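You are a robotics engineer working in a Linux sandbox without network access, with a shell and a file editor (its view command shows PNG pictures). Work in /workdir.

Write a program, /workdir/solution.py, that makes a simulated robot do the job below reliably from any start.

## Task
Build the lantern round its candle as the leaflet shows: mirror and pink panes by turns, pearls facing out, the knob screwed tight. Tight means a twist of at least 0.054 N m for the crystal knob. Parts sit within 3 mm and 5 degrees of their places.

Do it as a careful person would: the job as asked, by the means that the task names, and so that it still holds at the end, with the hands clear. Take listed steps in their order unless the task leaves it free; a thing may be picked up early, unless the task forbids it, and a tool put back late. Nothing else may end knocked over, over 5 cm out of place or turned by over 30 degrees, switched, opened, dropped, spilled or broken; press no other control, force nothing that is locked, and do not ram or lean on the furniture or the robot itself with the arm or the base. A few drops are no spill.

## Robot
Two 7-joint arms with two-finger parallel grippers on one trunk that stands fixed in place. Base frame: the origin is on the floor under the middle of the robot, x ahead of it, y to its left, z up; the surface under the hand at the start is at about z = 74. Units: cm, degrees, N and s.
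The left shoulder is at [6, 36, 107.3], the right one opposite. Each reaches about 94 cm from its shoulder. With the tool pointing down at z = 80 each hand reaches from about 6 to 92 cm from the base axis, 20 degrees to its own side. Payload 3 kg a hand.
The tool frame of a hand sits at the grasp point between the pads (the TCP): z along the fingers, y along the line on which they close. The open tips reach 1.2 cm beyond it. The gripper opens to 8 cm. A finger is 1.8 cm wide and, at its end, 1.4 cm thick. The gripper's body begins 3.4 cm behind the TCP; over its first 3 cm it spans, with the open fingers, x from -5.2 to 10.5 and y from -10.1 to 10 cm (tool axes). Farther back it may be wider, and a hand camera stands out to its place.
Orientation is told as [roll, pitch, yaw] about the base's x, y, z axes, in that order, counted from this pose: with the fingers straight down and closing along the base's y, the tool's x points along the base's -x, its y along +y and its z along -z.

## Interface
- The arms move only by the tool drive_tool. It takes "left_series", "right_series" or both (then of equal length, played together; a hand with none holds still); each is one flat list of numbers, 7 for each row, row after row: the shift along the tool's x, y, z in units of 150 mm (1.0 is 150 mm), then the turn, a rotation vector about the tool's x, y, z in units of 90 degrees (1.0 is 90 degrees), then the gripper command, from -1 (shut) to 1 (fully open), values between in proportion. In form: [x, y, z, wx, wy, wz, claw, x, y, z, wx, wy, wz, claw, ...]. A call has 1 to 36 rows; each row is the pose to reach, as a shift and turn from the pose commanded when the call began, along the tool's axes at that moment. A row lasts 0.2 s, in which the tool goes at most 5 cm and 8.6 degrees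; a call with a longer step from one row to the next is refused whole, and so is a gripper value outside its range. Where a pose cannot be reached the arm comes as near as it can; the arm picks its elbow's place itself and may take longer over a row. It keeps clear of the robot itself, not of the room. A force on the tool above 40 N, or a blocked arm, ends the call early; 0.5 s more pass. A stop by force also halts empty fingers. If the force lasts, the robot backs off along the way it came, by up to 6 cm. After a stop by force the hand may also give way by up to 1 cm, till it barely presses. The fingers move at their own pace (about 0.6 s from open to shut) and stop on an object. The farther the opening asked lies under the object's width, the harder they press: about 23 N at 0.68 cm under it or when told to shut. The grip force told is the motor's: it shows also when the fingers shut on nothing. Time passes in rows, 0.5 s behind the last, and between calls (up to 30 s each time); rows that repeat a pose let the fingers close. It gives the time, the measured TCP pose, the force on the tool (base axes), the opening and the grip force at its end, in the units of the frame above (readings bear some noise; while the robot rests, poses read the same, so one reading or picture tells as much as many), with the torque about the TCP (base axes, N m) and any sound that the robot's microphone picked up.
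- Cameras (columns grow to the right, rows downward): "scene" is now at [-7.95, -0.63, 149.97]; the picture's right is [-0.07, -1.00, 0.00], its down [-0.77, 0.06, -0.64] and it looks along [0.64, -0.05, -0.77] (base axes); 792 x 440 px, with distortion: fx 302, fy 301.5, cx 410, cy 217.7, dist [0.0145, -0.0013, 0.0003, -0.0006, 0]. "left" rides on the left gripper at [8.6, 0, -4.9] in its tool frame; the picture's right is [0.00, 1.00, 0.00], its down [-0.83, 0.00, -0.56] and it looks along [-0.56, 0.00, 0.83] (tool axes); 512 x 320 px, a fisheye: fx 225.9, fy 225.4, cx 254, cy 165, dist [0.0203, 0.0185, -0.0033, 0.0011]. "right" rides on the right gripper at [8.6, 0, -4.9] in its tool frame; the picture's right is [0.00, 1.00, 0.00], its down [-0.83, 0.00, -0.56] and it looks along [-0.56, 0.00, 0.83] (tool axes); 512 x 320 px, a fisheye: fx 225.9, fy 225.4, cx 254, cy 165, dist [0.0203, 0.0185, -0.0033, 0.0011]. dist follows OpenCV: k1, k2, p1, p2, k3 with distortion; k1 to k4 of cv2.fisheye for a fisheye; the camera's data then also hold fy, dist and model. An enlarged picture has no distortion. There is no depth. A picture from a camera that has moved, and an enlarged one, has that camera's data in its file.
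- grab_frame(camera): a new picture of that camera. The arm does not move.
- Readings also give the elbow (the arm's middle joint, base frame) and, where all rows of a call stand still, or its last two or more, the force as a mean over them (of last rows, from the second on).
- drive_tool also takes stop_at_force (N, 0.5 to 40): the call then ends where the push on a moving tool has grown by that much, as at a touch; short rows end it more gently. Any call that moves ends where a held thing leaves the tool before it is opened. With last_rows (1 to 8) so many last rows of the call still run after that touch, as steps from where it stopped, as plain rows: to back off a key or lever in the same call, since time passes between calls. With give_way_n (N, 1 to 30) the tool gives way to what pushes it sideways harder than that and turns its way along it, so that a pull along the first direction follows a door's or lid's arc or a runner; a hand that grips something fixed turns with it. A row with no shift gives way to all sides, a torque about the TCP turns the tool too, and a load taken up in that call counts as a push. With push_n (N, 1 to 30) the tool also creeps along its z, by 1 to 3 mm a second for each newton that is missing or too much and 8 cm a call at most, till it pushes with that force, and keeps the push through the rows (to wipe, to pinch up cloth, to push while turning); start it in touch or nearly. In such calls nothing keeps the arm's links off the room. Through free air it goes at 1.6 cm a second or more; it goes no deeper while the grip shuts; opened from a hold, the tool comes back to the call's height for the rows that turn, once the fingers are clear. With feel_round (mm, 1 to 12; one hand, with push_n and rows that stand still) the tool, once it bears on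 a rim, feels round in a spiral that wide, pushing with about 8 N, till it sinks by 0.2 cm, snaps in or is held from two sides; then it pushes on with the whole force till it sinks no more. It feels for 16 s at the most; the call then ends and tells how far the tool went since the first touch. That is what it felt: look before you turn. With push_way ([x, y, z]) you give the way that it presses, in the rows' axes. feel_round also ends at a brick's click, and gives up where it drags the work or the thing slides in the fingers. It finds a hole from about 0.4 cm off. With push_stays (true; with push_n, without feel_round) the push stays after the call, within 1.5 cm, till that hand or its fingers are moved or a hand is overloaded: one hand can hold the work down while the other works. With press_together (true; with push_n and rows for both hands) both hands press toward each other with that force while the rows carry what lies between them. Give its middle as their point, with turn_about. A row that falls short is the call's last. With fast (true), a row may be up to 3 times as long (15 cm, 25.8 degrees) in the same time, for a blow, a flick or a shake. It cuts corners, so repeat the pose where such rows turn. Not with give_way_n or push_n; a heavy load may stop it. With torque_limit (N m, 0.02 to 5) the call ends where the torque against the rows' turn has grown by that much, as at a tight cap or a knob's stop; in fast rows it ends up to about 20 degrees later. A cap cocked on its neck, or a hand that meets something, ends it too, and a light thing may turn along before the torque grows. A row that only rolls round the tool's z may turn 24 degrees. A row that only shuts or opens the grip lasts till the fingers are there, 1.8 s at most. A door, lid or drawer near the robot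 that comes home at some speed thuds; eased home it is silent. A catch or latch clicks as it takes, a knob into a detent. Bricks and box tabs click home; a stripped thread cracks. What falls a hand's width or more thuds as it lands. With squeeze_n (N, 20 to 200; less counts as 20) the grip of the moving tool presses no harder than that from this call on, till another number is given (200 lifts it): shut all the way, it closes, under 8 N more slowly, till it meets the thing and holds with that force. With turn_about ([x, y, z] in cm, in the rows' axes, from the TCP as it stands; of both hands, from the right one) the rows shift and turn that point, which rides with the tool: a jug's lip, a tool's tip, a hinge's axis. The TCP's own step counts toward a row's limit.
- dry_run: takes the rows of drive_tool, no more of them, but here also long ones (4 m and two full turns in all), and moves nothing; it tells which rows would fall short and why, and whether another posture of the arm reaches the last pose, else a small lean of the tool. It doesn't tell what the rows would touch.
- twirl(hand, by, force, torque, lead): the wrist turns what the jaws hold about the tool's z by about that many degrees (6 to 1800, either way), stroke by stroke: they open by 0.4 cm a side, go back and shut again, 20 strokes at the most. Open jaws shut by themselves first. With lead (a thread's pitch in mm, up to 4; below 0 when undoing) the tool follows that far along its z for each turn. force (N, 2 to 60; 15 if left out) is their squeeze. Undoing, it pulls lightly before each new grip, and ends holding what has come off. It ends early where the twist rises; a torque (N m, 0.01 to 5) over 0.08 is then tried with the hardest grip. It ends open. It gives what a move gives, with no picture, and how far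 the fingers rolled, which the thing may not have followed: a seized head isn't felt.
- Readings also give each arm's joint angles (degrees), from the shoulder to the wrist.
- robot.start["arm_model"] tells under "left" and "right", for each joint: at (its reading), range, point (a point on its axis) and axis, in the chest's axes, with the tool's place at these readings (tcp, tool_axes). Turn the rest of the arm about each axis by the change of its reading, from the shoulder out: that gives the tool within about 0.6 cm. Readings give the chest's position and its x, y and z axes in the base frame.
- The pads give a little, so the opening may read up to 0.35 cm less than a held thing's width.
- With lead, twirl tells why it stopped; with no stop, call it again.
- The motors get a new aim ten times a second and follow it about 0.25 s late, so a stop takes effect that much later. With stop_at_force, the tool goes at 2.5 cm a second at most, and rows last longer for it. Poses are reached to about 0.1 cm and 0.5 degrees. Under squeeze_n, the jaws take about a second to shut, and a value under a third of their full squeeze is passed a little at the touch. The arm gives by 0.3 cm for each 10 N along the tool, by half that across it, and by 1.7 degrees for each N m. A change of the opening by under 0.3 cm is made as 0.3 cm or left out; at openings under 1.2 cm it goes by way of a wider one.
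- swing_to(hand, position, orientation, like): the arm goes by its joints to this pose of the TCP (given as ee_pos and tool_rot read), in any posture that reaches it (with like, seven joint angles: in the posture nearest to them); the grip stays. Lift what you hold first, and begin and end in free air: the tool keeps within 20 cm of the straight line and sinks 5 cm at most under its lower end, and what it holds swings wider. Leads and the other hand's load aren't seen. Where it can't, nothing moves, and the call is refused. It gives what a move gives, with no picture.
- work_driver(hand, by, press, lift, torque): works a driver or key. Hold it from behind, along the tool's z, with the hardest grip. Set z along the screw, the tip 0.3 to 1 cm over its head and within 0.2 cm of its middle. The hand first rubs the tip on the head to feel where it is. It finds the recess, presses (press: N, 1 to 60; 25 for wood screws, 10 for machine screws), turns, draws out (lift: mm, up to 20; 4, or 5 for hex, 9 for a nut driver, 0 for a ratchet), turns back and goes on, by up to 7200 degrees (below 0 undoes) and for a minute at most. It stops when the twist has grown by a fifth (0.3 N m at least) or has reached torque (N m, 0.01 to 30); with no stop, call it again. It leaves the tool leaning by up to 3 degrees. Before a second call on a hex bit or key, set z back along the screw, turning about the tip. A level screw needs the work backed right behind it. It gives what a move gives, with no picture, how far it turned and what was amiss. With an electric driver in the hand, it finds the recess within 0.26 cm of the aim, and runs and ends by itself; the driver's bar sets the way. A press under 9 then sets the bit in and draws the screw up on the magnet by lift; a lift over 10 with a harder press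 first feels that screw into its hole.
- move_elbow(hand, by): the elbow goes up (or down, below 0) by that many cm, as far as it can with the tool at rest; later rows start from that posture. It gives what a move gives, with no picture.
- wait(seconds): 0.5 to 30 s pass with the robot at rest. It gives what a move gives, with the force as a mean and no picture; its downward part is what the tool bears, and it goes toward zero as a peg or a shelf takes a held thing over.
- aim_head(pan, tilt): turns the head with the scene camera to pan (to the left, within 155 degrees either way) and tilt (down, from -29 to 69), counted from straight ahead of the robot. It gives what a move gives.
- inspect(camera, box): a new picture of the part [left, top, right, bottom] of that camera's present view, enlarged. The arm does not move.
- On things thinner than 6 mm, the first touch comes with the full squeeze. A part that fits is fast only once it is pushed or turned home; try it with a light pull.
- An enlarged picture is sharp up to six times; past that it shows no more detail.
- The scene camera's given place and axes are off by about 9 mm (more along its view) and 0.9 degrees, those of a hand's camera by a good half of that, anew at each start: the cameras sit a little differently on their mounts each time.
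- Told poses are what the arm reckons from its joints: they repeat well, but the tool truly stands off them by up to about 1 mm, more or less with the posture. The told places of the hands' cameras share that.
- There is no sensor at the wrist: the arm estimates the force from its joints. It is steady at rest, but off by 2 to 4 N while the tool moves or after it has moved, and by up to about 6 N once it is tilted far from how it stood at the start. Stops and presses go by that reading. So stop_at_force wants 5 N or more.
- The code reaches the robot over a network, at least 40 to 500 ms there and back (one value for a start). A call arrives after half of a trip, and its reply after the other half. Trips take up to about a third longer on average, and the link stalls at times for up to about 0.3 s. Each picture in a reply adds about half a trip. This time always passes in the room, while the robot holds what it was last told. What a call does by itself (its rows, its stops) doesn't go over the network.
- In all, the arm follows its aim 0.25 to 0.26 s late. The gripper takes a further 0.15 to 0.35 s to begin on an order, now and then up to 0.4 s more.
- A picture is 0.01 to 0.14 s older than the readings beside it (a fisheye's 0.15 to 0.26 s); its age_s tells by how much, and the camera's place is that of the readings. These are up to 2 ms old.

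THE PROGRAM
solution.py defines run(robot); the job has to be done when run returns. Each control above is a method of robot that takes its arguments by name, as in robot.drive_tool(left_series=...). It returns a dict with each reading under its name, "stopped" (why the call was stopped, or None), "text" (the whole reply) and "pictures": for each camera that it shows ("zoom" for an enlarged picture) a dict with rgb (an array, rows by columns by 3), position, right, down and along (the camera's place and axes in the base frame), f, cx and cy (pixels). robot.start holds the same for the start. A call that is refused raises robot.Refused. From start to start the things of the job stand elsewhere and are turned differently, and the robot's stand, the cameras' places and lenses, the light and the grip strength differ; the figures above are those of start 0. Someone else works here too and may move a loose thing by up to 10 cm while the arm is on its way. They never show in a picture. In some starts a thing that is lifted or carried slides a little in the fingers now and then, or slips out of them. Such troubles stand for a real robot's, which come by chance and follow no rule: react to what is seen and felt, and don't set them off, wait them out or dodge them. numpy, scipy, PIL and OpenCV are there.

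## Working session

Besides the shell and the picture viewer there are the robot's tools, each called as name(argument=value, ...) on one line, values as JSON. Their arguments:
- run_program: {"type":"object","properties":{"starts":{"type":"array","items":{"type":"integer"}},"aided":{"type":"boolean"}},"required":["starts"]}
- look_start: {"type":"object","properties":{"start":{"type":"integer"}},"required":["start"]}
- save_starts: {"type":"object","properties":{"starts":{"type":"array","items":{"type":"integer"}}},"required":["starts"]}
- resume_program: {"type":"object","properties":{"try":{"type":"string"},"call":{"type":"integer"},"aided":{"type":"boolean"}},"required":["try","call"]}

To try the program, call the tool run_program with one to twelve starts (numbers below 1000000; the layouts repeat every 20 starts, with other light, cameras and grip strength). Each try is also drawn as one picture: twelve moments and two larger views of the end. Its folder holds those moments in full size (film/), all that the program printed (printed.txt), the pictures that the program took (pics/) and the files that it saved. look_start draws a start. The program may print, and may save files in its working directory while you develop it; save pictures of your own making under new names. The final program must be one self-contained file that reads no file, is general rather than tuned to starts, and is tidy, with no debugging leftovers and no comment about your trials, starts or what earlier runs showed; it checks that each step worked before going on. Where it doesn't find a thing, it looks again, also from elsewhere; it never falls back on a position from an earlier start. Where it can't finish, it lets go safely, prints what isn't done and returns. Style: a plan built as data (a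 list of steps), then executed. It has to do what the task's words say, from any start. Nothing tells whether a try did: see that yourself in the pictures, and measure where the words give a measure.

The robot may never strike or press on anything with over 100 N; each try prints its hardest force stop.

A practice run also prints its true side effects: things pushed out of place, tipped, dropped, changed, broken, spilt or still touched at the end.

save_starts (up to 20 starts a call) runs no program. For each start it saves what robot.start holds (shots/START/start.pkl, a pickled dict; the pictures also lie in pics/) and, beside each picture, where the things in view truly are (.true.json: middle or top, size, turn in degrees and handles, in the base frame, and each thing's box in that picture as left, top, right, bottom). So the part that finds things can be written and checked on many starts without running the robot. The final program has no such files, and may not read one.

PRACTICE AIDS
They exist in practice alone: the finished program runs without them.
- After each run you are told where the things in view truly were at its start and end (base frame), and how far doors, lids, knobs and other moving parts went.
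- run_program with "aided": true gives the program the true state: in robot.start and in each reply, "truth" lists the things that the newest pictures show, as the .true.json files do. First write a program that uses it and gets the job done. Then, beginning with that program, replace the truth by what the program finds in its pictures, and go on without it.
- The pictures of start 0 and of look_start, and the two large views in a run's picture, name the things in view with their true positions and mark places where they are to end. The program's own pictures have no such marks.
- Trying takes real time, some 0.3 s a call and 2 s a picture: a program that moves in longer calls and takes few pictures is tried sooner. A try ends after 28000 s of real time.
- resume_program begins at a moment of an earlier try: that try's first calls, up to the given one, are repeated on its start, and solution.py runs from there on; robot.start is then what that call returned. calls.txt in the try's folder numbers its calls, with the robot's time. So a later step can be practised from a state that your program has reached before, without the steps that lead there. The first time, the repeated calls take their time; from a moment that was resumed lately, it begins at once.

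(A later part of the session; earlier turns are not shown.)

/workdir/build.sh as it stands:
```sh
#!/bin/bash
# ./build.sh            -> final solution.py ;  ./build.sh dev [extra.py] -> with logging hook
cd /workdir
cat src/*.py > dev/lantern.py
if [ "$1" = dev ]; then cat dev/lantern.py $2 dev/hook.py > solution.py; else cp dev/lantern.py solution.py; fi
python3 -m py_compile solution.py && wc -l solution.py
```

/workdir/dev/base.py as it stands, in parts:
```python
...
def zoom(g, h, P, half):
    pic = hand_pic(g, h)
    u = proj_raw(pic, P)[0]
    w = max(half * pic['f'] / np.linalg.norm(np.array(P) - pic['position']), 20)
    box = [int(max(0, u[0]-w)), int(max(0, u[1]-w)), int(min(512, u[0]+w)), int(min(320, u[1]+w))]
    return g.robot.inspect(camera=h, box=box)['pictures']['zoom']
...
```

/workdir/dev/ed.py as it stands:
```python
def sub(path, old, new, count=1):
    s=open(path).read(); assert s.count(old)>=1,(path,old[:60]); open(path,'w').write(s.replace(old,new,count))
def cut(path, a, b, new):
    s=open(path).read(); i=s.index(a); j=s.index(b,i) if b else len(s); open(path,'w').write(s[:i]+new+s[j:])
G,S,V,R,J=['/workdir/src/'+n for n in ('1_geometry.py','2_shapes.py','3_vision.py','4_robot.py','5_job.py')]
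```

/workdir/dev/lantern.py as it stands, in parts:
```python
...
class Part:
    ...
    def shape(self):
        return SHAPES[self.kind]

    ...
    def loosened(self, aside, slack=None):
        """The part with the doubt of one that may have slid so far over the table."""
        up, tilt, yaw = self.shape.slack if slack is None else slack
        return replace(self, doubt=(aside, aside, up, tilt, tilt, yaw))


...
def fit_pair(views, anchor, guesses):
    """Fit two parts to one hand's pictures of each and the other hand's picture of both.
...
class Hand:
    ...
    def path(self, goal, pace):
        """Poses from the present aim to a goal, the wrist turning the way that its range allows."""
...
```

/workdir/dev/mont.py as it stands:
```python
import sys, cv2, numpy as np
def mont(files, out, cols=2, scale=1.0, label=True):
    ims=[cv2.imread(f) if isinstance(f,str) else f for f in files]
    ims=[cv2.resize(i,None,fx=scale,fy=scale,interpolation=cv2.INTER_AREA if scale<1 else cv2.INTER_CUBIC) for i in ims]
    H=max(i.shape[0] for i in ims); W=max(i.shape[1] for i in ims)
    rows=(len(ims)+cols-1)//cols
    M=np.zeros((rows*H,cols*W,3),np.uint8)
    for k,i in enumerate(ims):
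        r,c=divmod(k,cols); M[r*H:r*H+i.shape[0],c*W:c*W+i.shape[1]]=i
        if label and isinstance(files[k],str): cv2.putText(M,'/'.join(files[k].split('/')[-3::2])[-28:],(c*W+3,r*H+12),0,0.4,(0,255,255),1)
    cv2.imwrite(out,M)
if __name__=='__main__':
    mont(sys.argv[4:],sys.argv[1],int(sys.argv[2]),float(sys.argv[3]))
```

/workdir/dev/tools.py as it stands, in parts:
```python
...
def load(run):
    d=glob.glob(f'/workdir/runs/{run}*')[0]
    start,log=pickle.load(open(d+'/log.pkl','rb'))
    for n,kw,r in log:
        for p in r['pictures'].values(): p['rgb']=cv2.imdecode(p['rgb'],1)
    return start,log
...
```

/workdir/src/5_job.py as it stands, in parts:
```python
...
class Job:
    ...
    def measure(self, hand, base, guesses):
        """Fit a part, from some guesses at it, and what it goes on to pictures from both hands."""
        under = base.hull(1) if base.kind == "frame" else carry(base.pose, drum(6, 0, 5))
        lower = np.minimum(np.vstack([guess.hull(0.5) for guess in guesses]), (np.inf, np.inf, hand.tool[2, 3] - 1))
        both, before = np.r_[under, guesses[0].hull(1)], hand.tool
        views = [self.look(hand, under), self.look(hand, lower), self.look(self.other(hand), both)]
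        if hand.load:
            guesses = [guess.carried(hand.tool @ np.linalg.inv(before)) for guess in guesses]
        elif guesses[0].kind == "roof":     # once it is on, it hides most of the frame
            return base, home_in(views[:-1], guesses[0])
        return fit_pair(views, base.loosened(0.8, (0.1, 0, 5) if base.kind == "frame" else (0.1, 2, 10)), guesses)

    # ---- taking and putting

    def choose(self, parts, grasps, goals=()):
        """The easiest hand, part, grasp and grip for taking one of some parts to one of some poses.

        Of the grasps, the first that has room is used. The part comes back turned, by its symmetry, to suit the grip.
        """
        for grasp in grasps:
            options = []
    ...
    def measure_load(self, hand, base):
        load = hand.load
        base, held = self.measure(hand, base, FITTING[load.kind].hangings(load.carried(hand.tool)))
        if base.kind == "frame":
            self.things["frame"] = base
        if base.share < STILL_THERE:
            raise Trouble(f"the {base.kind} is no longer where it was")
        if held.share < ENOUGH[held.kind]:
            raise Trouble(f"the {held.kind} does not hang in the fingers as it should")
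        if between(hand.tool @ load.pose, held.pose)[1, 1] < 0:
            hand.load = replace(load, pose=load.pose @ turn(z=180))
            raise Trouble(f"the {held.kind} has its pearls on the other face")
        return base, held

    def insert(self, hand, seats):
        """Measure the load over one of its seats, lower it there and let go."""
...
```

```bash
cd /workdir; python3 - <<'E'
import pickle,glob,numpy as np,collections
np.set_printoptions(precision=2,suppress=True,linewidth=170)
S=collections.defaultdict(list)
for d in sorted(x for p in ('017','021','022','023','026','027','028') for x in glob.glob(f'runs/{p}*/trace.pkl')):
    for f,n,a,r in pickle.load(open(d,'rb')) or []:
        if f=='fit_pair' and len(a)==3 and abs(a[2]['doubt'][2]-.8)<1e-6: S[a[2]['kind']].append((round(r[1]['share'],2),d[5:17],n))
for k,v in S.items(): print(k,len(v),sorted(v)[:7])
E
```

```text
candle 70 [(np.float64(0.83), '023_start102', 97), (np.float64(0.84), '017_start71/', 95), (np.float64(0.84), '027_start148', 95), (np.float64(0.84), '027_start158', 96), (np.float64(0.85), '027_start142', 97), (np.float64(0.85), '027_start150', 97), (np.float64(0.86), '017_start73/', 92)]
mirror pane 186 [(np.float64(0.52), '017_start81/', 258), (np.float64(0.55), '023_start103', 152), (np.float64(0.55), '028_start160', 206), (np.float64(0.69), '027_start143', 153), (np.float64(0.7), '027_start150', 210), (np.float64(0.71), '017_start75/', 144), (np.float64(0.71), '017_start81/', 197)]
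pink pane 180 [(np.float64(0.54), '023_start113', 269), (np.float64(0.57), '026_start122', 241), (np.float64(0.6), '017_start72/', 292), (np.float64(0.6), '023_start109', 244), (np.float64(0.6), '028_start166', 316), (np.float64(0.63), '026_start127', 245), (np.float64(0.64), '017_start71/', 294)]
knob 55 [(np.float64(0.83), '017_start76/', 378), (np.float64(0.87), '017_start71/', 385), (np.float64(0.88), '028_start163', 477), (np.float64(0.89), '023_start109', 391), (np.float64(0.9), '023_start103', 437), (np.float64(0.9), '028_start168', 487), (np.float64(0.9), '028_start169', 422)]
```

```bash
cd /workdir; python3 - <<'E'
import sys; sys.path.insert(0,'dev')
from ed import *
sub(J,'''        if base.kind == "frame":
            self.things["frame"] = base
        if base.share''','''        if base.share''')
cut(J,'        return fit_pair(views, base.loosened(','    # ---- taking and putting','''        if base.kind == "roof":
            return fit_pair(views, base.loosened(0.8, (0.1, 2, 10)), guesses)
        self.things["frame"], part = fit_pair(views, base.loosened(0.8), guesses)
        return self.frame, part

''')
E
sed -n '/    def measure(self/,/# ---- taking/p;/def measure_load/,/def insert/p' src/5_job.py; awk 'length>120' src/*.py; cat dev/trace.py dev/cheat.py > /tmp/x.py; ./build.sh dev /tmp/x.py; (timeout 570 python3 dev/mock.py 12 3:frame > /tmp/m0.txt 2>&1 &) ; timeout 570 python3 dev/mock.py 9 1:slide > /tmp/m18.txt 2>&1; sleep 40; cat /tmp/m0.txt /tmp/m18.txt; grep -v '^   \[' /tmp/mock12/out.txt /tmp/mock9/out.txt | grep -v 'Done: [lms]' | cut -c1-150
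```

```text
    def measure(self, hand, base, guesses):
        """Fit a part, from some guesses at it, and what it goes on to pictures from both hands."""
        under = base.hull(1) if base.kind == "frame" else carry(base.pose, drum(6, 0, 5))
        lower = np.minimum(np.vstack([guess.hull(0.5) for guess in guesses]), (np.inf, np.inf, hand.tool[2, 3] - 1))
        both, before = np.r_[under, guesses[0].hull(1)], hand.tool
        views = [self.look(hand, under), self.look(hand, lower), self.look(self.other(hand), both)]
        if hand.load:
            guesses = [guess.carried(hand.tool @ np.linalg.inv(before)) for guess in guesses]
        elif guesses[0].kind == "roof":     # once it is on, it hides most of the frame
            return base, home_in(views[:-1], guesses[0])
        if base.kind == "roof":
            return fit_pair(views, base.loosened(0.8, (0.1, 2, 10)), guesses)
        self.things["frame"], part = fit_pair(views, base.loosened(0.8), guesses)
        return self.frame, part

    # ---- taking and putting
    def measure_load(self, hand, base):
        load = hand.load
        base, held = self.measure(hand, base, FITTING[load.kind].hangings(load.carried(hand.tool)))
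        if base.share < STILL_THERE:
            raise Trouble(f"the {base.kind} is no longer where it was")
        if held.share < ENOUGH[held.kind]:
            raise Trouble(f"the {held.kind} does not hang in the fingers as it should")
        if between(hand.tool @ load.pose, held.pose)[1, 1] < 0:
            hand.load = replace(load, pose=load.pose @ turn(z=180))
            raise Trouble(f"the {held.kind} has its pearls on the other face")
        return base, held

    def insert(self, hand, seats):
1798 solution.py
/tmp/mock12/out.txt:  slide a mirror pane into side 5: the frame is no longer where it was
/tmp/mock12/out.txt:Done: put the roof on
/tmp/mock12/out.txt:Done: take the hands away
/tmp/mock12/out.txt:candle [   0.     -0.      4.78   -0.02    0.02 -150.99]
/tmp/mock12/out.txt:roof [ -0.    -0.    12.     0.01   0.01 120.  ]
/tmp/mock12/out.txt:knob [ -0.    -0.    18.35   0.     0.   -69.  ]
/tmp/mock12/out.txt:mirror pane [  -0.      4.8     6.5    -0.02    0.01 -180.  ]
/tmp/mock12/out.txt:pink pane [  -4.16    2.4     6.5    -0.01   -0.   -119.99]
/tmp/mock12/out.txt:mirror pane [ -4.16  -2.4    6.5   -0.    -0.01 -60.  ]
/tmp/mock12/out.txt:pink pane [  4.16   2.4    6.5    0.06  -0.03 120.  ]
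/tmp/mock12/out.txt:mirror pane [ 4.16 -2.4   6.5   0.01 -0.01 60.  ]
/tmp/mock12/out.txt:pink pane [ 0.  -4.8  6.5  0.  -0.1  0. ]
/tmp/mock9/out.txt:Done: put the roof on
/tmp/mock9/out.txt:Done: take the hands away
/tmp/mock9/out.txt:candle [  -0.     -0.      4.78    0.03    0.   -147.91]
/tmp/mock9/out.txt:roof [-0.   -0.   12.   -0.01 -0.01 59.99]
/tmp/mock9/out.txt:knob [-0.   -0.   18.35  0.    0.   33.  ]
/tmp/mock9/out.txt:mirror pane [  -4.16    2.4     6.5    -0.03   -0.   -119.99]
/tmp/mock9/out.txt:pink pane [ -4.15  -2.41   6.5    0.03   0.04 -59.99]
/tmp/mock9/out.txt:mirror pane [ 0.01 -4.8   6.5  -0.02  0.03  0.02]
/tmp/mock9/out.txt:pink pane [  -0.      4.8     6.5    -0.03   -0.02 -180.  ]
/tmp/mock9/out.txt:mirror pane [  4.16   2.4    6.5   -0.03   0.02 119.99]
/tmp/mock9/out.txt:pink pane [ 4.16 -2.4   6.5   0.01 -0.01 60.01]
```

```bash
cd /workdir; ./build.sh; mkdir -p old/src_033 && cp src/* old/src_033/; cp solution.py old/solution_033.py; grep -c 'PROXY\|truth' solution.py
```

```text
1707 solution.py
0
```

run_program(starts=[182,183,184,185,186,187,188,189,190,191,192,193])

```text
start 182: the program ran to its end; ended at 1170 s after 533 calls; force stops 0; side effects: none; picture: runs/033_start182/film.png
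truly, at the start (base frame, cm): lantern frame middle [48.9, -9.6, 79.0], turned 160.0 degrees; pillar candle middle [43.1, -39.5, 79.3], turned -74.0 degrees; mirror pane middle [51.8, 15.6, 79.9], turned -92.0 degrees; pink pane middle [51.5, 7.6, 79.9], turned -92.0 degrees; mirror pane middle [45.8, 15.8, 79.9], turned -92.0 degrees; pink pane middle [45.5, 7.8, 79.9], turned -92.0 degrees; mirror pane middle [39.8, 16.1, 79.9], turned -92.0 degrees; pink pane middle [39.6, 8.1, 79.9], turned -92.0 degrees; lantern roof middle [56.9, -36.0, 78.8], turned 2.0 degrees; crystal knob middle [46.8, -44.5, 76.2], turned -163.0 degrees; roof stand middle [51.4, -41.3, 74.9], turned -74.0 degrees; lantern leaflet middle [84.7, 12.5, 87.3], turned -100.0 degrees; pane stand middle [45.9, 11.8, 75.3], turned -92.0 degrees
truly, at the end (base frame, cm): lantern frame middle [48.7, -9.7, 79.0], turned 156.0 degrees; mirror pane middle [53.7, -9.1, 80.5], turned 96.0 degrees; pink pane middle [51.7, -13.7, 80.5], turned 36.0 degrees; mirror pane middle [46.7, -14.3, 80.5], turned -24.0 degrees; pink pane middle [50.8, -5.1, 80.5], turned 157.0 degrees; mirror pane middle [45.8, -5.7, 80.5], turned -144.0 degrees; pink pane middle [43.8, -10.2, 80.5], turned -84.0 degrees; lantern roof middle [48.7, -9.7, 87.0], turned 37.0 degrees; crystal knob middle [48.7, -9.7, 91.9], turned 85.0 degrees; roof stand middle [51.4, -41.3, 74.9], turned -74.0 degrees
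Done: look the table over
Done: measure how the right camera sits
Done: measure how the left camera sits
Done: stand the candle in the ring
Done: slide a mirror pane into side 1
Done: slide a mirror pane into side 5
Done: slide a mirror pane into side 3
Done: slide a pink pane into side 0
Done: slide a pink pane into side 2
Done: slide a pink pane into side 4
Done: put the roof on
Done: set the knob on the stud
Done: screw the knob tight
Done: take the hands away

start 183: the program ran to its end; ended at 1069 s after 501 calls; force stops 0; side effects: none; picture: runs/033_start183/film.png
truly, at the start (base frame, cm): lantern frame middle [59.0, 2.7, 79.0], turned -115.0 degrees; pillar candle middle [52.8, -19.4, 79.3], turned -7.0 degrees; mirror pane middle [62.9, 32.5, 79.9], turned -78.0 degrees; pink pane middle [64.5, 24.7, 79.9], turned -78.0 degrees; mirror pane middle [57.0, 31.3, 79.9], turned -78.0 degrees; pink pane middle [58.7, 23.5, 79.9], turned -78.0 degrees; mirror pane middle [51.1, 30.0, 79.9], turned -78.0 degrees; pink pane middle [52.8, 22.2, 79.9], turned -78.0 degrees; lantern roof middle [65.3, -18.7, 78.8], turned -29.0 degrees; crystal knob middle [48.7, -28.1, 76.2], turned -45.0 degrees; pane stand middle [58.0, 27.4, 75.3], turned -78.0 degrees; roof stand middle [57.8, -22.6, 74.9], turned -92.0 degrees
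truly, at the end (base frame, cm): lantern frame middle [59.0, 2.7, 79.0], turned -116.0 degrees; pillar candle middle [59.0, 2.7, 79.5], turned -3.0 degrees; mirror pane middle [63.2, 5.5, 80.5], turned 124.0 degrees; pink pane middle [63.5, 0.5, 80.5], turned 64.0 degrees; mirror pane middle [59.3, -2.2, 80.5], turned 4.0 degrees; pink pane middle [58.7, 7.7, 80.5], turned -176.0 degrees; mirror pane middle [54.6, 5.0, 80.5], turned -116.0 degrees; pink pane middle [54.9, -0.1, 80.5], turned -56.0 degrees; lantern roof middle [59.1, 2.7, 87.0], turned -56.0 degrees; crystal knob middle [59.1, 2.7, 91.9], turned 100.0 degrees; pane stand middle [58.1, 27.4, 75.3], turned -78.0 degrees
Done: look the table over
Done: measure how the right camera sits
Done: measure how the left camera sits
Done: stand the candle in the ring
Done: slide a mirror pane into side 1
Done: slide a mirror pane into side 5
Done: slide a mirror pane into side 3
Done: slide a pink pane into side 0
Done: slide a pink pane into side 2
Done: slide a pink pane into side 4
Done: put the roof on
Done: set the knob on the stud
Done: screw the knob tight
Done: take the hands away

start 184: the program ran to its end; ended at 3497 s after 1767 calls; force stops 0; side effects: none; picture: runs/033_start184/film.png
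truly, at the start (base frame, cm): lantern frame middle [48.7, 1.0, 79.0], turned 96.0 degrees; pillar candle middle [44.3, -23.8, 79.3], turned 17.0 degrees; mirror pane middle [52.9, 26.8, 79.9], turned -72.0 degrees; pink pane middle [55.3, 19.2, 79.9], turned -72.0 degrees; mirror pane middle [47.2, 25.0, 79.9], turned -72.0 degrees; pink pane middle [49.6, 17.4, 79.9], turned -72.0 degrees; mirror pane middle [41.5, 23.2, 79.9], turned -72.0 degrees; pink pane middle [43.9, 15.6, 79.9], turned -72.0 degrees; lantern roof middle [58.3, -17.5, 78.5], turned 35.0 degrees; crystal knob middle [41.6, -33.7, 76.2], turned -33.0 degrees; lantern leaflet middle [78.6, 30.7, 87.3], turned -88.0 degrees; pane stand middle [48.6, 21.3, 75.3], turned -72.0 degrees; roof stand middle [49.5, -27.0, 74.9], turned -90.0 degrees
truly, at the end (base frame, cm): lantern frame middle [48.7, 1.0, 79.0], turned 96.0 degrees; pillar candle middle [48.7, 1.1, 79.5], turned 52.0 degrees; mirror pane middle [53.7, 1.5, 80.5], turned 96.0 degrees; pink pane middle [51.6, -3.0, 80.5], turned 36.0 degrees; mirror pane middle [46.6, -3.5, 80.5], turned -24.0 degrees; pink pane middle [50.7, 5.6, 80.5], turned 156.0 degrees; mirror pane middle [45.8, 5.1, 80.5], turned -144.0 degrees; pink pane middle [43.7, 0.5, 80.5], turned -84.0 degrees; lantern roof middle [61.8, -12.2, 77.1], turned -59.0 degrees; crystal knob middle [41.6, -33.7, 76.2], turned -33.0 degrees; roof stand middle [49.5, -27.0, 74.9], turned -90.0 degrees; pane stand middle [48.6, 21.3, 75.3], turned -72.0 degrees
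Done: look the table over
Done: measure how the right camera sits
Done: measure how the left camera sits
  stand the candle in the ring: the candle is no longer where it was
Done: stand the candle in the ring
Done: slide a mirror pane into side 1
Done: slide a mirror pane into side 5
Done: slide a mirror pane into side 3
Done: slide a pink pane into side 0
Done: slide a pink pane into side 2
Done: slide a pink pane into side 4
  put the roof on: the right hand did not get to [ 58. -17.  98.]: stopped in row 4 (right hand): the held thing left the tool; the commanded pose is now the measured one
  the roof is not held as it should be
  put the roof on: the roof is nowhere to be seen
  put the roof on: the roof is nowhere to be seen
  put the roof on: the roof is nowhere to be seen
  put the roof on: the roof is nowhere to be seen
  put the roof on: the roof is nowhere to be seen
  put the roof on: the roof is nowhere to be seen
Not done: put the roof on; set the knob on the stud; screw the knob tight; take the hands away

start 185: the program ran to its end; ended at 873 s after 431 calls; force stops 0; side effects: none; picture: runs/033_start185/film.png
truly, at the start (base frame, cm): lantern frame middle [58.9, -2.7, 79.0], turned 177.0 degrees; pillar candle middle [52.6, -21.2, 79.3], turned -117.0 degrees; mirror pane middle [60.3, 28.4, 79.9], turned -63.0 degrees; pink pane middle [63.9, 21.3, 79.9], turned -63.0 degrees; mirror pane middle [54.9, 25.7, 79.9], turned -63.0 degrees; pink pane middle [58.6, 18.6, 79.9], turned -63.0 degrees; mirror pane middle [49.6, 23.0, 79.9], turned -63.0 degrees; pink pane middle [53.2, 15.8, 79.9], turned -63.0 degrees; lantern roof middle [68.0, -23.8, 78.7], turned 3.0 degrees; crystal knob middle [50.6, -31.9, 76.8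], turned -98.0 degrees; roof stand middle [58.7, -28.0, 74.9], turned -98.0 degrees; pane stand middle [56.9, 22.2, 75.3], turned -63.0 degrees
truly, at the end (base frame, cm): lantern frame middle [58.9, -2.7, 79.0], turned 177.0 degrees; pillar candle middle [58.9, -2.7, 79.5], turned -119.0 degrees; mirror pane middle [63.3, -0.4, 80.5], turned 117.0 degrees; pink pane middle [63.1, -5.3, 80.5], turned 57.0 degrees; mirror pane middle [58.6, -7.7, 80.5], turned -3.0 degrees; pink pane middle [59.1, 2.3, 80.5], turned 177.0 degrees; mirror pane middle [54.7, 0.0, 80.5], turned -122.0 degrees; pink pane middle [54.4, -5.0, 80.5], turned -63.0 degrees; lantern roof middle [58.9, -2.7, 87.0], turned -61.0 degrees; crystal knob middle [58.9, -2.7, 91.9], turned -58.0 degrees; roof stand middle [58.7, -28.0, 74.9], turned -98.0 degrees
Done: look the table over
Done: measure how the right camera sits
Done: measure how the left camera sits
Done: stand the candle in the ring
Done: slide a mirror pane into side 1
Done: slide a mirror pane into side 5
Done: slide a mirror pane into side 3
Done: slide a pink pane into side 0
Done: slide a pink pane into side 2
Done: slide a pink pane into side 4
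Done: put the roof on
Done: set the knob on the stud
Done: screw the knob tight
Done: take the hands away

start 186: the program ran to its end; ended at 987 s after 506 calls; force stops 0; side effects: none; picture: runs/033_start186/film.png
truly, at the start (base frame, cm): lantern frame middle [67.7, 7.7, 79.0], turned -136.0 degrees; pillar candle middle [52.7, -12.1, 79.3], turned -92.0 degrees; mirror pane middle [63.2, 38.3, 79.9], turned -91.0 degrees; pink pane middle [63.0, 30.3, 79.9], turned -91.0 degrees; mirror pane middle [57.2, 38.4, 79.9], turned -91.0 degrees; pink pane middle [57.0, 30.4, 79.9], turned -91.0 degrees; mirror pane middle [51.2, 38.5, 79.9], turned -91.0 degrees; pink pane middle [51.0, 30.5, 79.9], turned -91.0 degrees; lantern roof middle [67.1, -13.3, 78.8], turned 141.0 degrees; crystal knob middle [52.3, -18.5, 76.2], turned -19.0 degrees; roof stand middle [60.1, -16.4, 74.9], turned -92.0 degrees; pane stand middle [57.3, 34.4, 75.3], turned -91.0 degrees
truly, at the end (base frame, cm): lantern frame middle [67.7, 7.7, 79.0], turned -139.0 degrees; pillar candle middle [67.8, 7.7, 79.5], turned -66.0 degrees; mirror pane middle [72.7, 8.6, 80.5], turned 101.0 degrees; pink pane middle [71.1, 4.0, 80.5], turned 41.0 degrees; mirror pane middle [66.2, 2.9, 80.5], turned -19.0 degrees; pink pane middle [69.3, 12.5, 80.5], turned 161.0 degrees; mirror pane middle [64.5, 11.5, 80.5], turned -139.0 degrees; pink pane middle [62.8, 6.7, 80.5], turned -79.0 degrees; lantern roof middle [67.7, 7.7, 87.0], turned 163.0 degrees; crystal knob middle [67.7, 7.7, 91.9], turned 56.0 degrees; pane stand middle [57.1, 34.4, 75.3], turned -91.0 degrees
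Done: look the table over
Done: measure how the right camera sits
Done: measure how the left camera sits
Done: stand the candle in the ring
Done: slide a mirror pane into side 1
Done: slide a mirror pane into side 5
Done: slide a mirror pane into side 3
Done: slide a pink pane into side 0
Done: slide a pink pane into side 2
Done: slide a pink pane into side 4
Done: put the roof on
Done: set the knob on the stud
Done: screw the knob tight
Done: take the hands away

start 187: the program ran to its end; ended at 1055 s after 551 calls; force stops 0; side effects: none; picture: runs/033_start187/film.png
truly, at the start (base frame, cm): lantern frame middle [51.3, 1.3, 79.0], turned 117.0 degrees; pillar candle middle [36.5, -18.3, 79.3], turned -89.0 degrees; mirror pane middle [48.5, 28.4, 79.9], turned -109.0 degrees; pink pane middle [45.9, 20.9, 79.9], turned -109.0 degrees; mirror pane middle [42.8, 30.4, 79.9], turned -109.0 degrees; pink pane middle [40.2, 22.8, 79.9], turned -109.0 degrees; mirror pane middle [37.1, 32.4, 79.9], turned -109.0 degrees; pink pane middle [34.5, 24.8, 79.9], turned -109.0 degrees; lantern roof middle [53.1, -17.0, 78.7], turned -15.0 degrees; crystal knob middle [40.8, -24.0, 76.2], turned 173.0 degrees; pane stand middle [41.7, 26.6, 75.3], turned -109.0 degrees; roof stand middle [44.0, -22.2, 74.9], turned -89.0 degrees; lantern leaflet middle [78.7, 20.9, 87.3], turned -88.0 degrees
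truly, at the end (base frame, cm): lantern frame middle [51.3, 1.1, 79.0], turned 114.0 degrees; mirror pane middle [55.9, 3.2, 80.5], turned 114.0 degrees; pink pane middle [55.4, -1.8, 80.5], turned 54.0 degrees; mirror pane middle [50.9, -3.8, 80.5], turned -6.0 degrees; pink pane middle [51.9, 6.1, 80.5], turned 174.0 degrees; mirror pane middle [47.3, 4.1, 80.5], turned -125.0 degrees; pink pane middle [46.7, -0.9, 80.5], turned -66.0 degrees; lantern roof middle [51.3, 1.2, 87.0], turned -65.0 degrees; crystal knob middle [51.3, 1.2, 91.9], turned 96.0 degrees; pane stand middle [41.7, 26.5, 75.3], turned -109.0 degrees; roof stand middle [44.0, -22.2, 74.9], turned -89.0 degrees
Done: look the table over
Done: measure how the right camera sits
Done: measure how the left camera sits
Done: stand the candle in the ring
Done: slide a mirror pane into side 1
Done: slide a mirror pane into side 5
Done: slide a mirror pane into side 3
Done: slide a pink pane into side 0
Done: slide a pink pane into side 2
Done: slide a pink pane into side 4
Done: put the roof on
  set the knob on the stud: the knob is no longer where it was
Done: set the knob on the stud
Done: screw the knob tight
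Done: take the hands away

start 188: the program ran to its end; ended at 1117 s after 517 calls; force stops 0; side effects: none; picture: runs/033_start188/film.png
truly, at the start (base frame, cm): lantern frame middle [58.3, -8.0, 79.0], turned 108.0 degrees; pillar candle middle [50.8, -28.7, 79.3], turned -86.0 degrees; mirror pane middle [63.4, 15.4, 79.9], turned -98.0 degrees; pink pane middle [62.3, 7.5, 79.9], turned -98.0 degrees; mirror pane middle [57.5, 16.2, 79.9], turned -98.0 degrees; pink pane middle [56.4, 8.3, 79.9], turned -98.0 degrees; mirror pane middle [51.6, 17.1, 79.9], turned -98.0 degrees; pink pane middle [50.5, 9.1, 79.9], turned -98.0 degrees; lantern roof middle [65.1, -38.3, 78.8], turned -37.0 degrees; crystal knob middle [52.3, -39.8, 76.2], turned 170.0 degrees; roof stand middle [58.6, -32.2, 74.9], turned -86.0 degrees; pane stand middle [57.1, 12.2, 75.3], turned -98.0 degrees; lantern leaflet middle [89.8, 12.5, 87.3], turned -78.0 degrees
truly, at the end (base frame, cm): lantern frame middle [58.3, -8.0, 79.0], turned 108.0 degrees; pillar candle middle [58.4, -8.0, 79.5], turned -98.0 degrees; mirror pane middle [63.1, -6.5, 80.5], turned 107.0 degrees; pink pane middle [62.0, -11.4, 80.5], turned 48.0 degrees; mirror pane middle [57.3, -12.9, 80.5], turned -12.0 degrees; pink pane middle [59.4, -3.1, 80.5], turned 168.0 degrees; mirror pane middle [54.6, -4.6, 80.5], turned -132.0 degrees; pink pane middle [53.6, -9.6, 80.5], turned -72.0 degrees; lantern roof middle [58.3, -8.0, 87.0], turned -11.0 degrees; crystal knob middle [58.3, -8.0, 91.9], turned 65.0 degrees; roof stand middle [58.6, -32.1, 74.9], turned -86.0 degrees
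Done: look the table over
Done: measure how the right camera sits
Done: measure how the left camera sits
Done: stand the candle in the ring
Done: slide a mirror pane into side 1
Done: slide a mirror pane into side 5
Done: slide a mirror pane into side 3
Done: slide a pink pane into side 0
Done: slide a pink pane into side 2
Done: slide a pink pane into side 4
Done: put the roof on
Done: set the knob on the stud
Done: screw the knob tight
Done: take the hands away

start 189: the program ran to its end; ended at 951 s after 433 calls; force stops 0; side effects: none; picture: runs/033_start189/film.png
truly, at the start (base frame, cm): lantern frame middle [58.0, 1.8, 79.0], turned -33.0 degrees; pillar candle middle [51.4, -26.8, 79.3], turned 152.0 degrees; mirror pane middle [62.9, 28.7, 79.9], turned -83.0 degrees; pink pane middle [63.8, 20.8, 79.9], turned -83.0 degrees; mirror pane middle [56.9, 28.0, 79.9], turned -83.0 degrees; pink pane middle [57.9, 20.1, 79.9], turned -83.0 degrees; mirror pane middle [51.0, 27.3, 79.9], turned -83.0 degrees; pink pane middle [51.9, 19.4, 79.9], turned -83.0 degrees; lantern roof middle [65.8, -27.4, 78.8], turned -27.0 degrees; crystal knob middle [52.9, -33.4, 76.8], turned -81.0 degrees; pane stand middle [57.6, 24.1, 75.3], turned -83.0 degrees; roof stand middle [59.5, -27.3, 74.9], turned -81.0 degrees
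truly, at the end (base frame, cm): lantern frame middle [58.0, 1.7, 79.0], turned -35.0 degrees; pillar candle middle [58.0, 1.7, 79.5], turned 178.0 degrees; mirror pane middle [60.8, 5.8, 80.5], turned 145.0 degrees; pink pane middle [63.0, 1.3, 80.5], turned 85.0 degrees; mirror pane middle [60.2, -2.8, 80.5], turned 25.0 degrees; pink pane middle [55.9, 6.2, 80.5], turned -155.0 degrees; mirror pane middle [53.0, 2.1, 80.5], turned -95.0 degrees; pink pane middle [55.1, -2.4, 80.5], turned -35.0 degrees; lantern roof middle [58.0, 1.7, 87.0], turned 26.0 degrees; crystal knob middle [58.0, 1.7, 91.9], turned -49.0 degrees; roof stand middle [59.5, -27.3, 74.9], turned -81.0 degrees; pane stand middle [57.6, 24.1, 75.3], turned -83.0 degrees
Done: look the table over
Done: measure how the right camera sits
Done: measure how the left camera sits
Done: stand the candle in the ring
Done: slide a mirror pane into side 1
Done: slide a mirror pane into side 5
Done: slide a mirror pane into side 3
Done: slide a pink pane into side 0
Done: slide a pink pane into side 2
Done: slide a pink pane into side 4
Done: put the roof on
Done: set the knob on the stud
Done: screw the knob tight
Done: take the hands away

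start 190: the program ran to its end; ended at 941 s after 494 calls; force stops 0; side effects: none; picture: runs/033_start190/film.png
truly, at the start (base frame, cm): lantern frame middle [55.0, -1.5, 79.0], turned 56.0 degrees; pillar candle middle [46.0, -23.1, 79.3], turned -93.0 degrees; mirror pane middle [62.0, 25.2, 79.9], turned -90.0 degrees; pink pane middle [62.0, 17.2, 79.9], turned -90.0 degrees; mirror pane middle [56.0, 25.2, 79.9], turned -90.0 degrees; pink pane middle [56.0, 17.2, 79.9], turned -90.0 degrees; mirror pane middle [50.0, 25.2, 79.9], turned -90.0 degrees; pink pane middle [50.0, 17.2, 79.9], turned -90.0 degrees; lantern roof middle [58.3, -27.9, 78.8], turned -93.0 degrees; crystal knob middle [47.5, -34.9, 76.2], turned 155.0 degrees; roof stand middle [53.3, -27.6, 74.9], turned -93.0 degrees; pane stand middle [56.2, 21.2, 75.3], turned -90.0 degrees; lantern leaflet middle [85.8, 24.9, 87.3], turned -85.0 degrees
truly, at the end (base frame, cm): lantern frame middle [55.0, -1.6, 79.0], turned 54.0 degrees; pillar candle middle [54.9, -1.6, 79.5], turned -100.0 degrees; mirror pane middle [59.6, 0.4, 80.5], turned 114.0 degrees; pink pane middle [59.0, -4.5, 80.5], turned 53.0 degrees; mirror pane middle [54.4, -6.6, 80.5], turned -6.0 degrees; pink pane middle [55.6, 3.4, 80.5], turned 174.0 degrees; mirror pane middle [51.0, 1.4, 80.5], turned -126.0 degrees; pink pane middle [50.4, -3.6, 80.5], turned -66.0 degrees; lantern roof middle [55.0, -1.6, 87.0], turned -66.0 degrees; crystal knob middle [55.0, -1.6, 91.9], turned 90.0 degrees; roof stand middle [53.3, -27.6, 74.9], turned -93.0 degrees
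Done: look the table over
Done: measure how the right camera sits
Done: measure how the left camera sits
Done: stand the candle in the ring
Done: slide a mirror pane into side 1
Done: slide a mirror pane into side 5
Done: slide a mirror pane into side 3
Done: slide a pink pane into side 0
Done: slide a pink pane into side 2
Done: slide a pink pane into side 4
Done: put the roof on
Done: set the knob on the stud
Done: screw the knob tight
Done: take the hands away

start 191: the program ran to its end; ended at 862 s after 430 calls; force stops 0; side effects: none; picture: runs/033_start191/film.png
truly, at the start (base frame, cm): lantern frame middle [57.1, -15.0, 79.0], turned -54.0 degrees; pillar candle middle [40.4, -30.7, 79.3], turned -54.0 degrees; mirror pane middle [56.3, 9.1, 79.9], turned -90.0 degrees; pink pane middle [56.4, 1.1, 79.9], turned -90.0 degrees; mirror pane middle [50.3, 9.0, 79.9], turned -90.0 degrees; pink pane middle [50.4, 1.0, 79.9], turned -90.0 degrees; mirror pane middle [44.3, 9.0, 79.9], turned -90.0 degrees; pink pane middle [44.4, 1.0, 79.9], turned -90.0 degrees; lantern roof middle [57.6, -45.7, 78.6], turned 25.0 degrees; crystal knob middle [42.0, -42.0, 76.8], turned -90.0 degrees; pane stand middle [50.6, 5.0, 75.3], turned -90.0 degrees; lantern leaflet middle [82.1, 13.4, 87.3], turned -85.0 degrees; roof stand middle [49.5, -37.0, 74.9], turned -90.0 degrees
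truly, at the end (base frame, cm): lantern frame middle [57.0, -15.0, 79.0], turned -55.0 degrees; pillar candle middle [57.1, -15.0, 79.5], turned -49.0 degrees; mirror pane middle [61.2, -12.1, 80.5], turned 125.0 degrees; pink pane middle [61.6, -17.1, 80.5], turned 65.0 degrees; mirror pane middle [57.5, -20.0, 80.5], turned 5.0 degrees; pink pane middle [56.6, -10.0, 80.5], turned -175.0 degrees; mirror pane middle [52.5, -12.8, 80.5], turned -115.0 degrees; pink pane middle [53.0, -17.9, 80.5], turned -55.0 degrees; lantern roof middle [57.0, -15.0, 87.0], turned 66.0 degrees; crystal knob middle [57.0, -15.0, 91.9], turned -55.0 degrees; roof stand middle [49.5, -37.0, 74.9], turned -90.0 degrees
Done: look the table over
Done: measure how the right camera sits
Done: measure how the left camera sits
Done: stand the candle in the ring
Done: slide a mirror pane into side 1
Done: slide a mirror pane into side 5
Done: slide a mirror pane into side 3
Done: slide a pink pane into side 0
Done: slide a pink pane into side 2
Done: slide a pink pane into side 4
Done: put the roof on
Done: set the knob on the stud
Done: screw the knob tight
Done: take the hands away

start 192: the program ran to its end; ended at 1126 s after 498 calls; force stops 0; side effects: none; picture: runs/033_start192/film.png
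truly, at the start (base frame, cm): lantern frame middle [54.3, -16.0, 79.0], turned 57.0 degrees; pillar candle middle [41.7, -32.7, 79.3], turned -106.0 degrees; mirror pane middle [54.1, 13.5, 79.9], turned -90.0 degrees; pink pane middle [54.0, 5.5, 79.9], turned -90.0 degrees; mirror pane middle [48.1, 13.5, 79.9], turned -90.0 degrees; pink pane middle [48.0, 5.5, 79.9], turned -90.0 degrees; mirror pane middle [42.1, 13.5, 79.9], turned -90.0 degrees; pink pane middle [42.0, 5.5, 79.9], turned -90.0 degrees; lantern roof middle [57.1, -45.6, 78.8], turned -179.0 degrees; crystal knob middle [46.8, -41.6, 76.2], turned 27.0 degrees; roof stand middle [50.6, -37.1, 74.9], turned -87.0 degrees; lantern leaflet middle [78.9, 18.3, 87.3], turned -79.0 degrees; pane stand middle [48.3, 9.5, 75.3], turned -90.0 degrees
truly, at the end (base frame, cm): lantern frame middle [54.2, -16.0, 79.0], turned 56.0 degrees; pillar candle middle [54.2, -16.0, 79.5], turned -95.0 degrees; mirror pane middle [58.7, -13.8, 80.5], turned 116.0 degrees; pink pane middle [58.3, -18.8, 80.5], turned 56.0 degrees; mirror pane middle [53.9, -21.0, 80.5], turned -4.0 degrees; pink pane middle [54.6, -11.0, 80.5], turned 176.0 degrees; mirror pane middle [50.1, -13.1, 80.5], turned -124.0 degrees; pink pane middle [49.7, -18.2, 80.5], turned -64.0 degrees; lantern roof middle [54.2, -16.0, 87.0], turned -123.0 degrees; crystal knob middle [54.2, -16.0, 91.9], turned 77.0 degrees; roof stand middle [50.6, -37.1, 74.9], turned -87.0 degrees
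Done: look the table over
Done: measure how the right camera sits
Done: measure how the left camera sits
Done: stand the candle in the ring
Done: slide a mirror pane into side 1
Done: slide a mirror pane into side 5
Done: slide a mirror pane into side 3
Done: slide a pink pane into side 0
Done: slide a pink pane into side 2
Done: slide a pink pane into side 4
Done: put the roof on
Done: set the knob on the stud
Done: screw the knob tight
Done: take the hands away

start 193: the program ran to its end; ended at 870 s after 439 calls; force stops 0; side effects: none; picture: runs/033_start193/film.png
truly, at the start (base frame, cm): lantern frame middle [69.7, 4.4, 79.0], turned 68.0 degrees; pillar candle middle [59.5, -17.2, 79.3], turned -7.0 degrees; mirror pane middle [66.8, 30.1, 79.9], turned -84.0 degrees; pink pane middle [67.6, 22.2, 79.9], turned -84.0 degrees; mirror pane middle [60.8, 29.5, 79.9], turned -84.0 degrees; pink pane middle [61.7, 21.5, 79.9], turned -84.0 degrees; mirror pane middle [54.8, 28.8, 79.9], turned -84.0 degrees; pink pane middle [55.7, 20.8, 79.9], turned -84.0 degrees; lantern roof middle [67.1, -27.0, 78.8], turned 68.0 degrees; crystal knob middle [56.5, -23.9, 76.8], turned -117.0 degrees; roof stand middle [65.5, -22.8, 74.9], turned -117.0 degrees; pane stand middle [61.4, 25.5, 75.3], turned -84.0 degrees; lantern leaflet middle [95.4, 29.7, 87.3], turned -93.0 degrees
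truly, at the end (base frame, cm): lantern frame middle [69.7, 4.4, 79.0], turned 68.0 degrees; pillar candle middle [69.7, 4.3, 79.5], turned 0.0 degrees; mirror pane middle [73.6, 7.4, 80.5], turned 128.0 degrees; pink pane middle [74.3, 2.5, 80.5], turned 68.0 degrees; mirror pane middle [70.4, -0.6, 80.5], turned 7.0 degrees; pink pane middle [69.0, 9.4, 80.5], turned -172.0 degrees; mirror pane middle [65.0, 6.3, 80.5], turned -112.0 degrees; pink pane middle [65.8, 1.3, 80.5], turned -52.0 degrees; lantern roof middle [69.7, 4.4, 87.0], turned 69.0 degrees; crystal knob middle [69.7, 4.4, 91.9], turned -98.0 degrees
Done: look the table over
Done: measure how the right camera sits
Done: measure how the left camera sits
Done: stand the candle in the ring
Done: slide a mirror pane into side 1
Done: slide a mirror pane into side 5
Done: slide a mirror pane into side 3
Done: slide a pink pane into side 0
Done: slide a pink pane into side 2
Done: slide a pink pane into side 4
Done: put the roof on
Done: set the knob on the stud
Done: screw the knob tight
Done: take the hands away
```

```bash
cd /workdir; ls runs/033_start184/pics | sed -n '1,3p;$p'; ls runs/033_start184/pics | wc -l; ls runs/033_start184/film; grep -c . runs/033_start184/calls.txt
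```

```text
000_left.json
000_left.png
000_right.json
999_zoom.png
1094
00_0s.png
01_64s.png
02_195s.png
03_378s.png
04_656s.png
05_984s.png
06_1288s.png
07_1911s.png
08_2221s.png
09_2575s.png
10_3057s.png
11_3497s.png
1767
```

View /workdir/runs/033_start184/film.png

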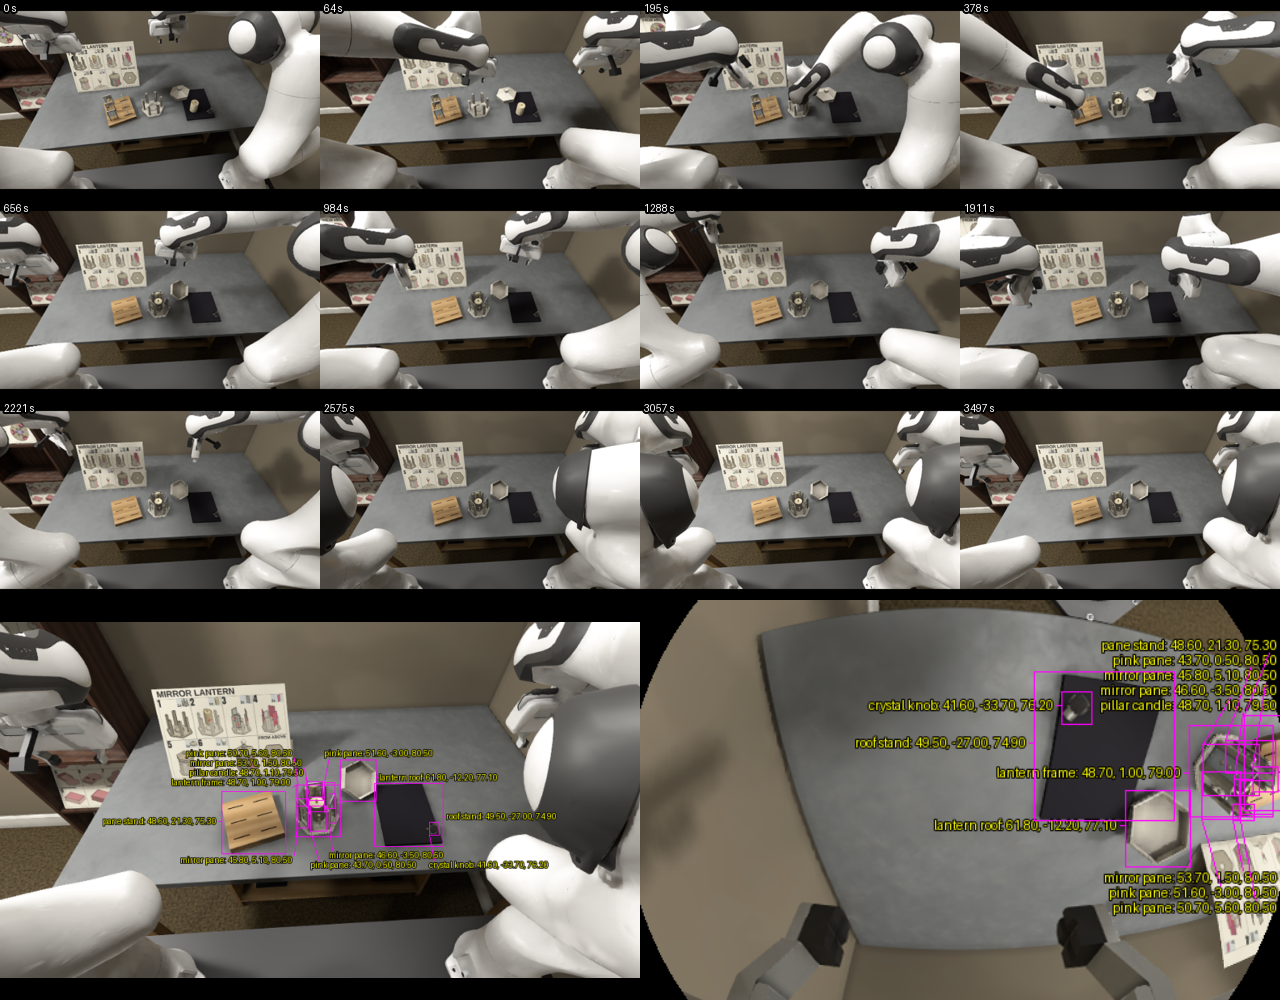

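```bash
cd /workdir; awk '$2>585 && $2<640' runs/033_start184/calls.txt | tr '\n' ';' | cut -c1-1500; echo; python3 - <<'E'
import json,glob,numpy as np,sys
sys.path.insert(0,'dev')
from tools import *
fs=sorted(glob.glob('runs/033_start184/pics/*zoom.json'),key=lambda f:int(f.split('/')[-1].split('_')[0]))
print(json.load(open(fs[5])))
R=[]
for f in fs[140:]:
    j=json.load(open(f)); p=np.array([61.8,-12.2,77.1])-j['position']; c=np.array([p@j['right'],p@j['down'],p@j['along']])
    im=cv2.imread(f[:-4]+'png'); u=j['cx']+j['f']*c[0]/c[2]; v=j['cy']+j['f']*c[1]/c[2]; r=7.5*j['f']/c[2]
    if c[2]>0 and r*.8<u<im.shape[1]-r*.8 and r*.8<v<im.shape[0]-r*.8: R.append((r,f,u,v,np.array(j['position'])))
R.sort(key=lambda x:-x[0]); K=[]
for x in R:
    if all(np.linalg.norm(x[4]-y[4])>6 for y in K): K.append(x)
ims=[]
for r,f,u,v,p in K[:6]:
    print(round(r),f,p); im=cv2.imread(f[:-4]+'png'); ims.append(cv2.resize(cv2.getRectSubPix(im,(int(2.2*r),)*2,(u,v)),(480,480),interpolation=cv2.INTER_CUBIC))
mont(ims,'/workdir/m.png',3,1.0)
E
```

```text
323 585.6 s drive_tool;324 587.0 s wait;325 587.3 s inspect;326 591.0 s drive_tool;327 592.3 s wait;328 592.6 s inspect;329 597.5 s drive_tool;330 598.8 s wait;331 599.2 s inspect;332 602.8 s drive_tool;333 604.2 s wait;334 604.5 s inspect;335 609.1 s drive_tool;336 611.0 s drive_tool;337 612.3 s wait;338 612.6 s inspect;339 614.3 s drive_tool;340 617.5 s drive_tool;341 619.4 s drive_tool;342 620.6 s drive_tool;343 622.5 s drive_tool;344 624.3 s drive_tool;345 625.8 s drive_tool;346 630.0 s drive_tool;347 631.4 s wait;348 631.7 s inspect;349 635.4 s drive_tool;350 636.7 s wait;351 637.1 s inspect;

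{'position': [27.99, 2.31, 99.85], 'right': [0.0785, 0.9969, 0.0065], 'down': [0.583, -0.0511, 0.8109], 'along': [0.8087, -0.0598, -0.5851], 'f': 569.7, 'cx': 267.3, 'cy': 376.8, 'age_s': 0.235}
176 runs/033_start184/pics/1187_zoom.json [ 48.66  -9.31 110.05]
174 runs/033_start184/pics/1145_zoom.json [ 57.18 -25.39 109.98]
170 runs/033_start184/pics/703_zoom.json [ 48.1  -15.94 109.98]
168 runs/033_start184/pics/653_zoom.json [ 63.53 -27.94 110.  ]
157 runs/033_start184/pics/1302_zoom.json [ 58.16 -33.26 110.  ]
156 runs/033_start184/pics/1318_zoom.json [ 40.37  -8.69 109.97]
```

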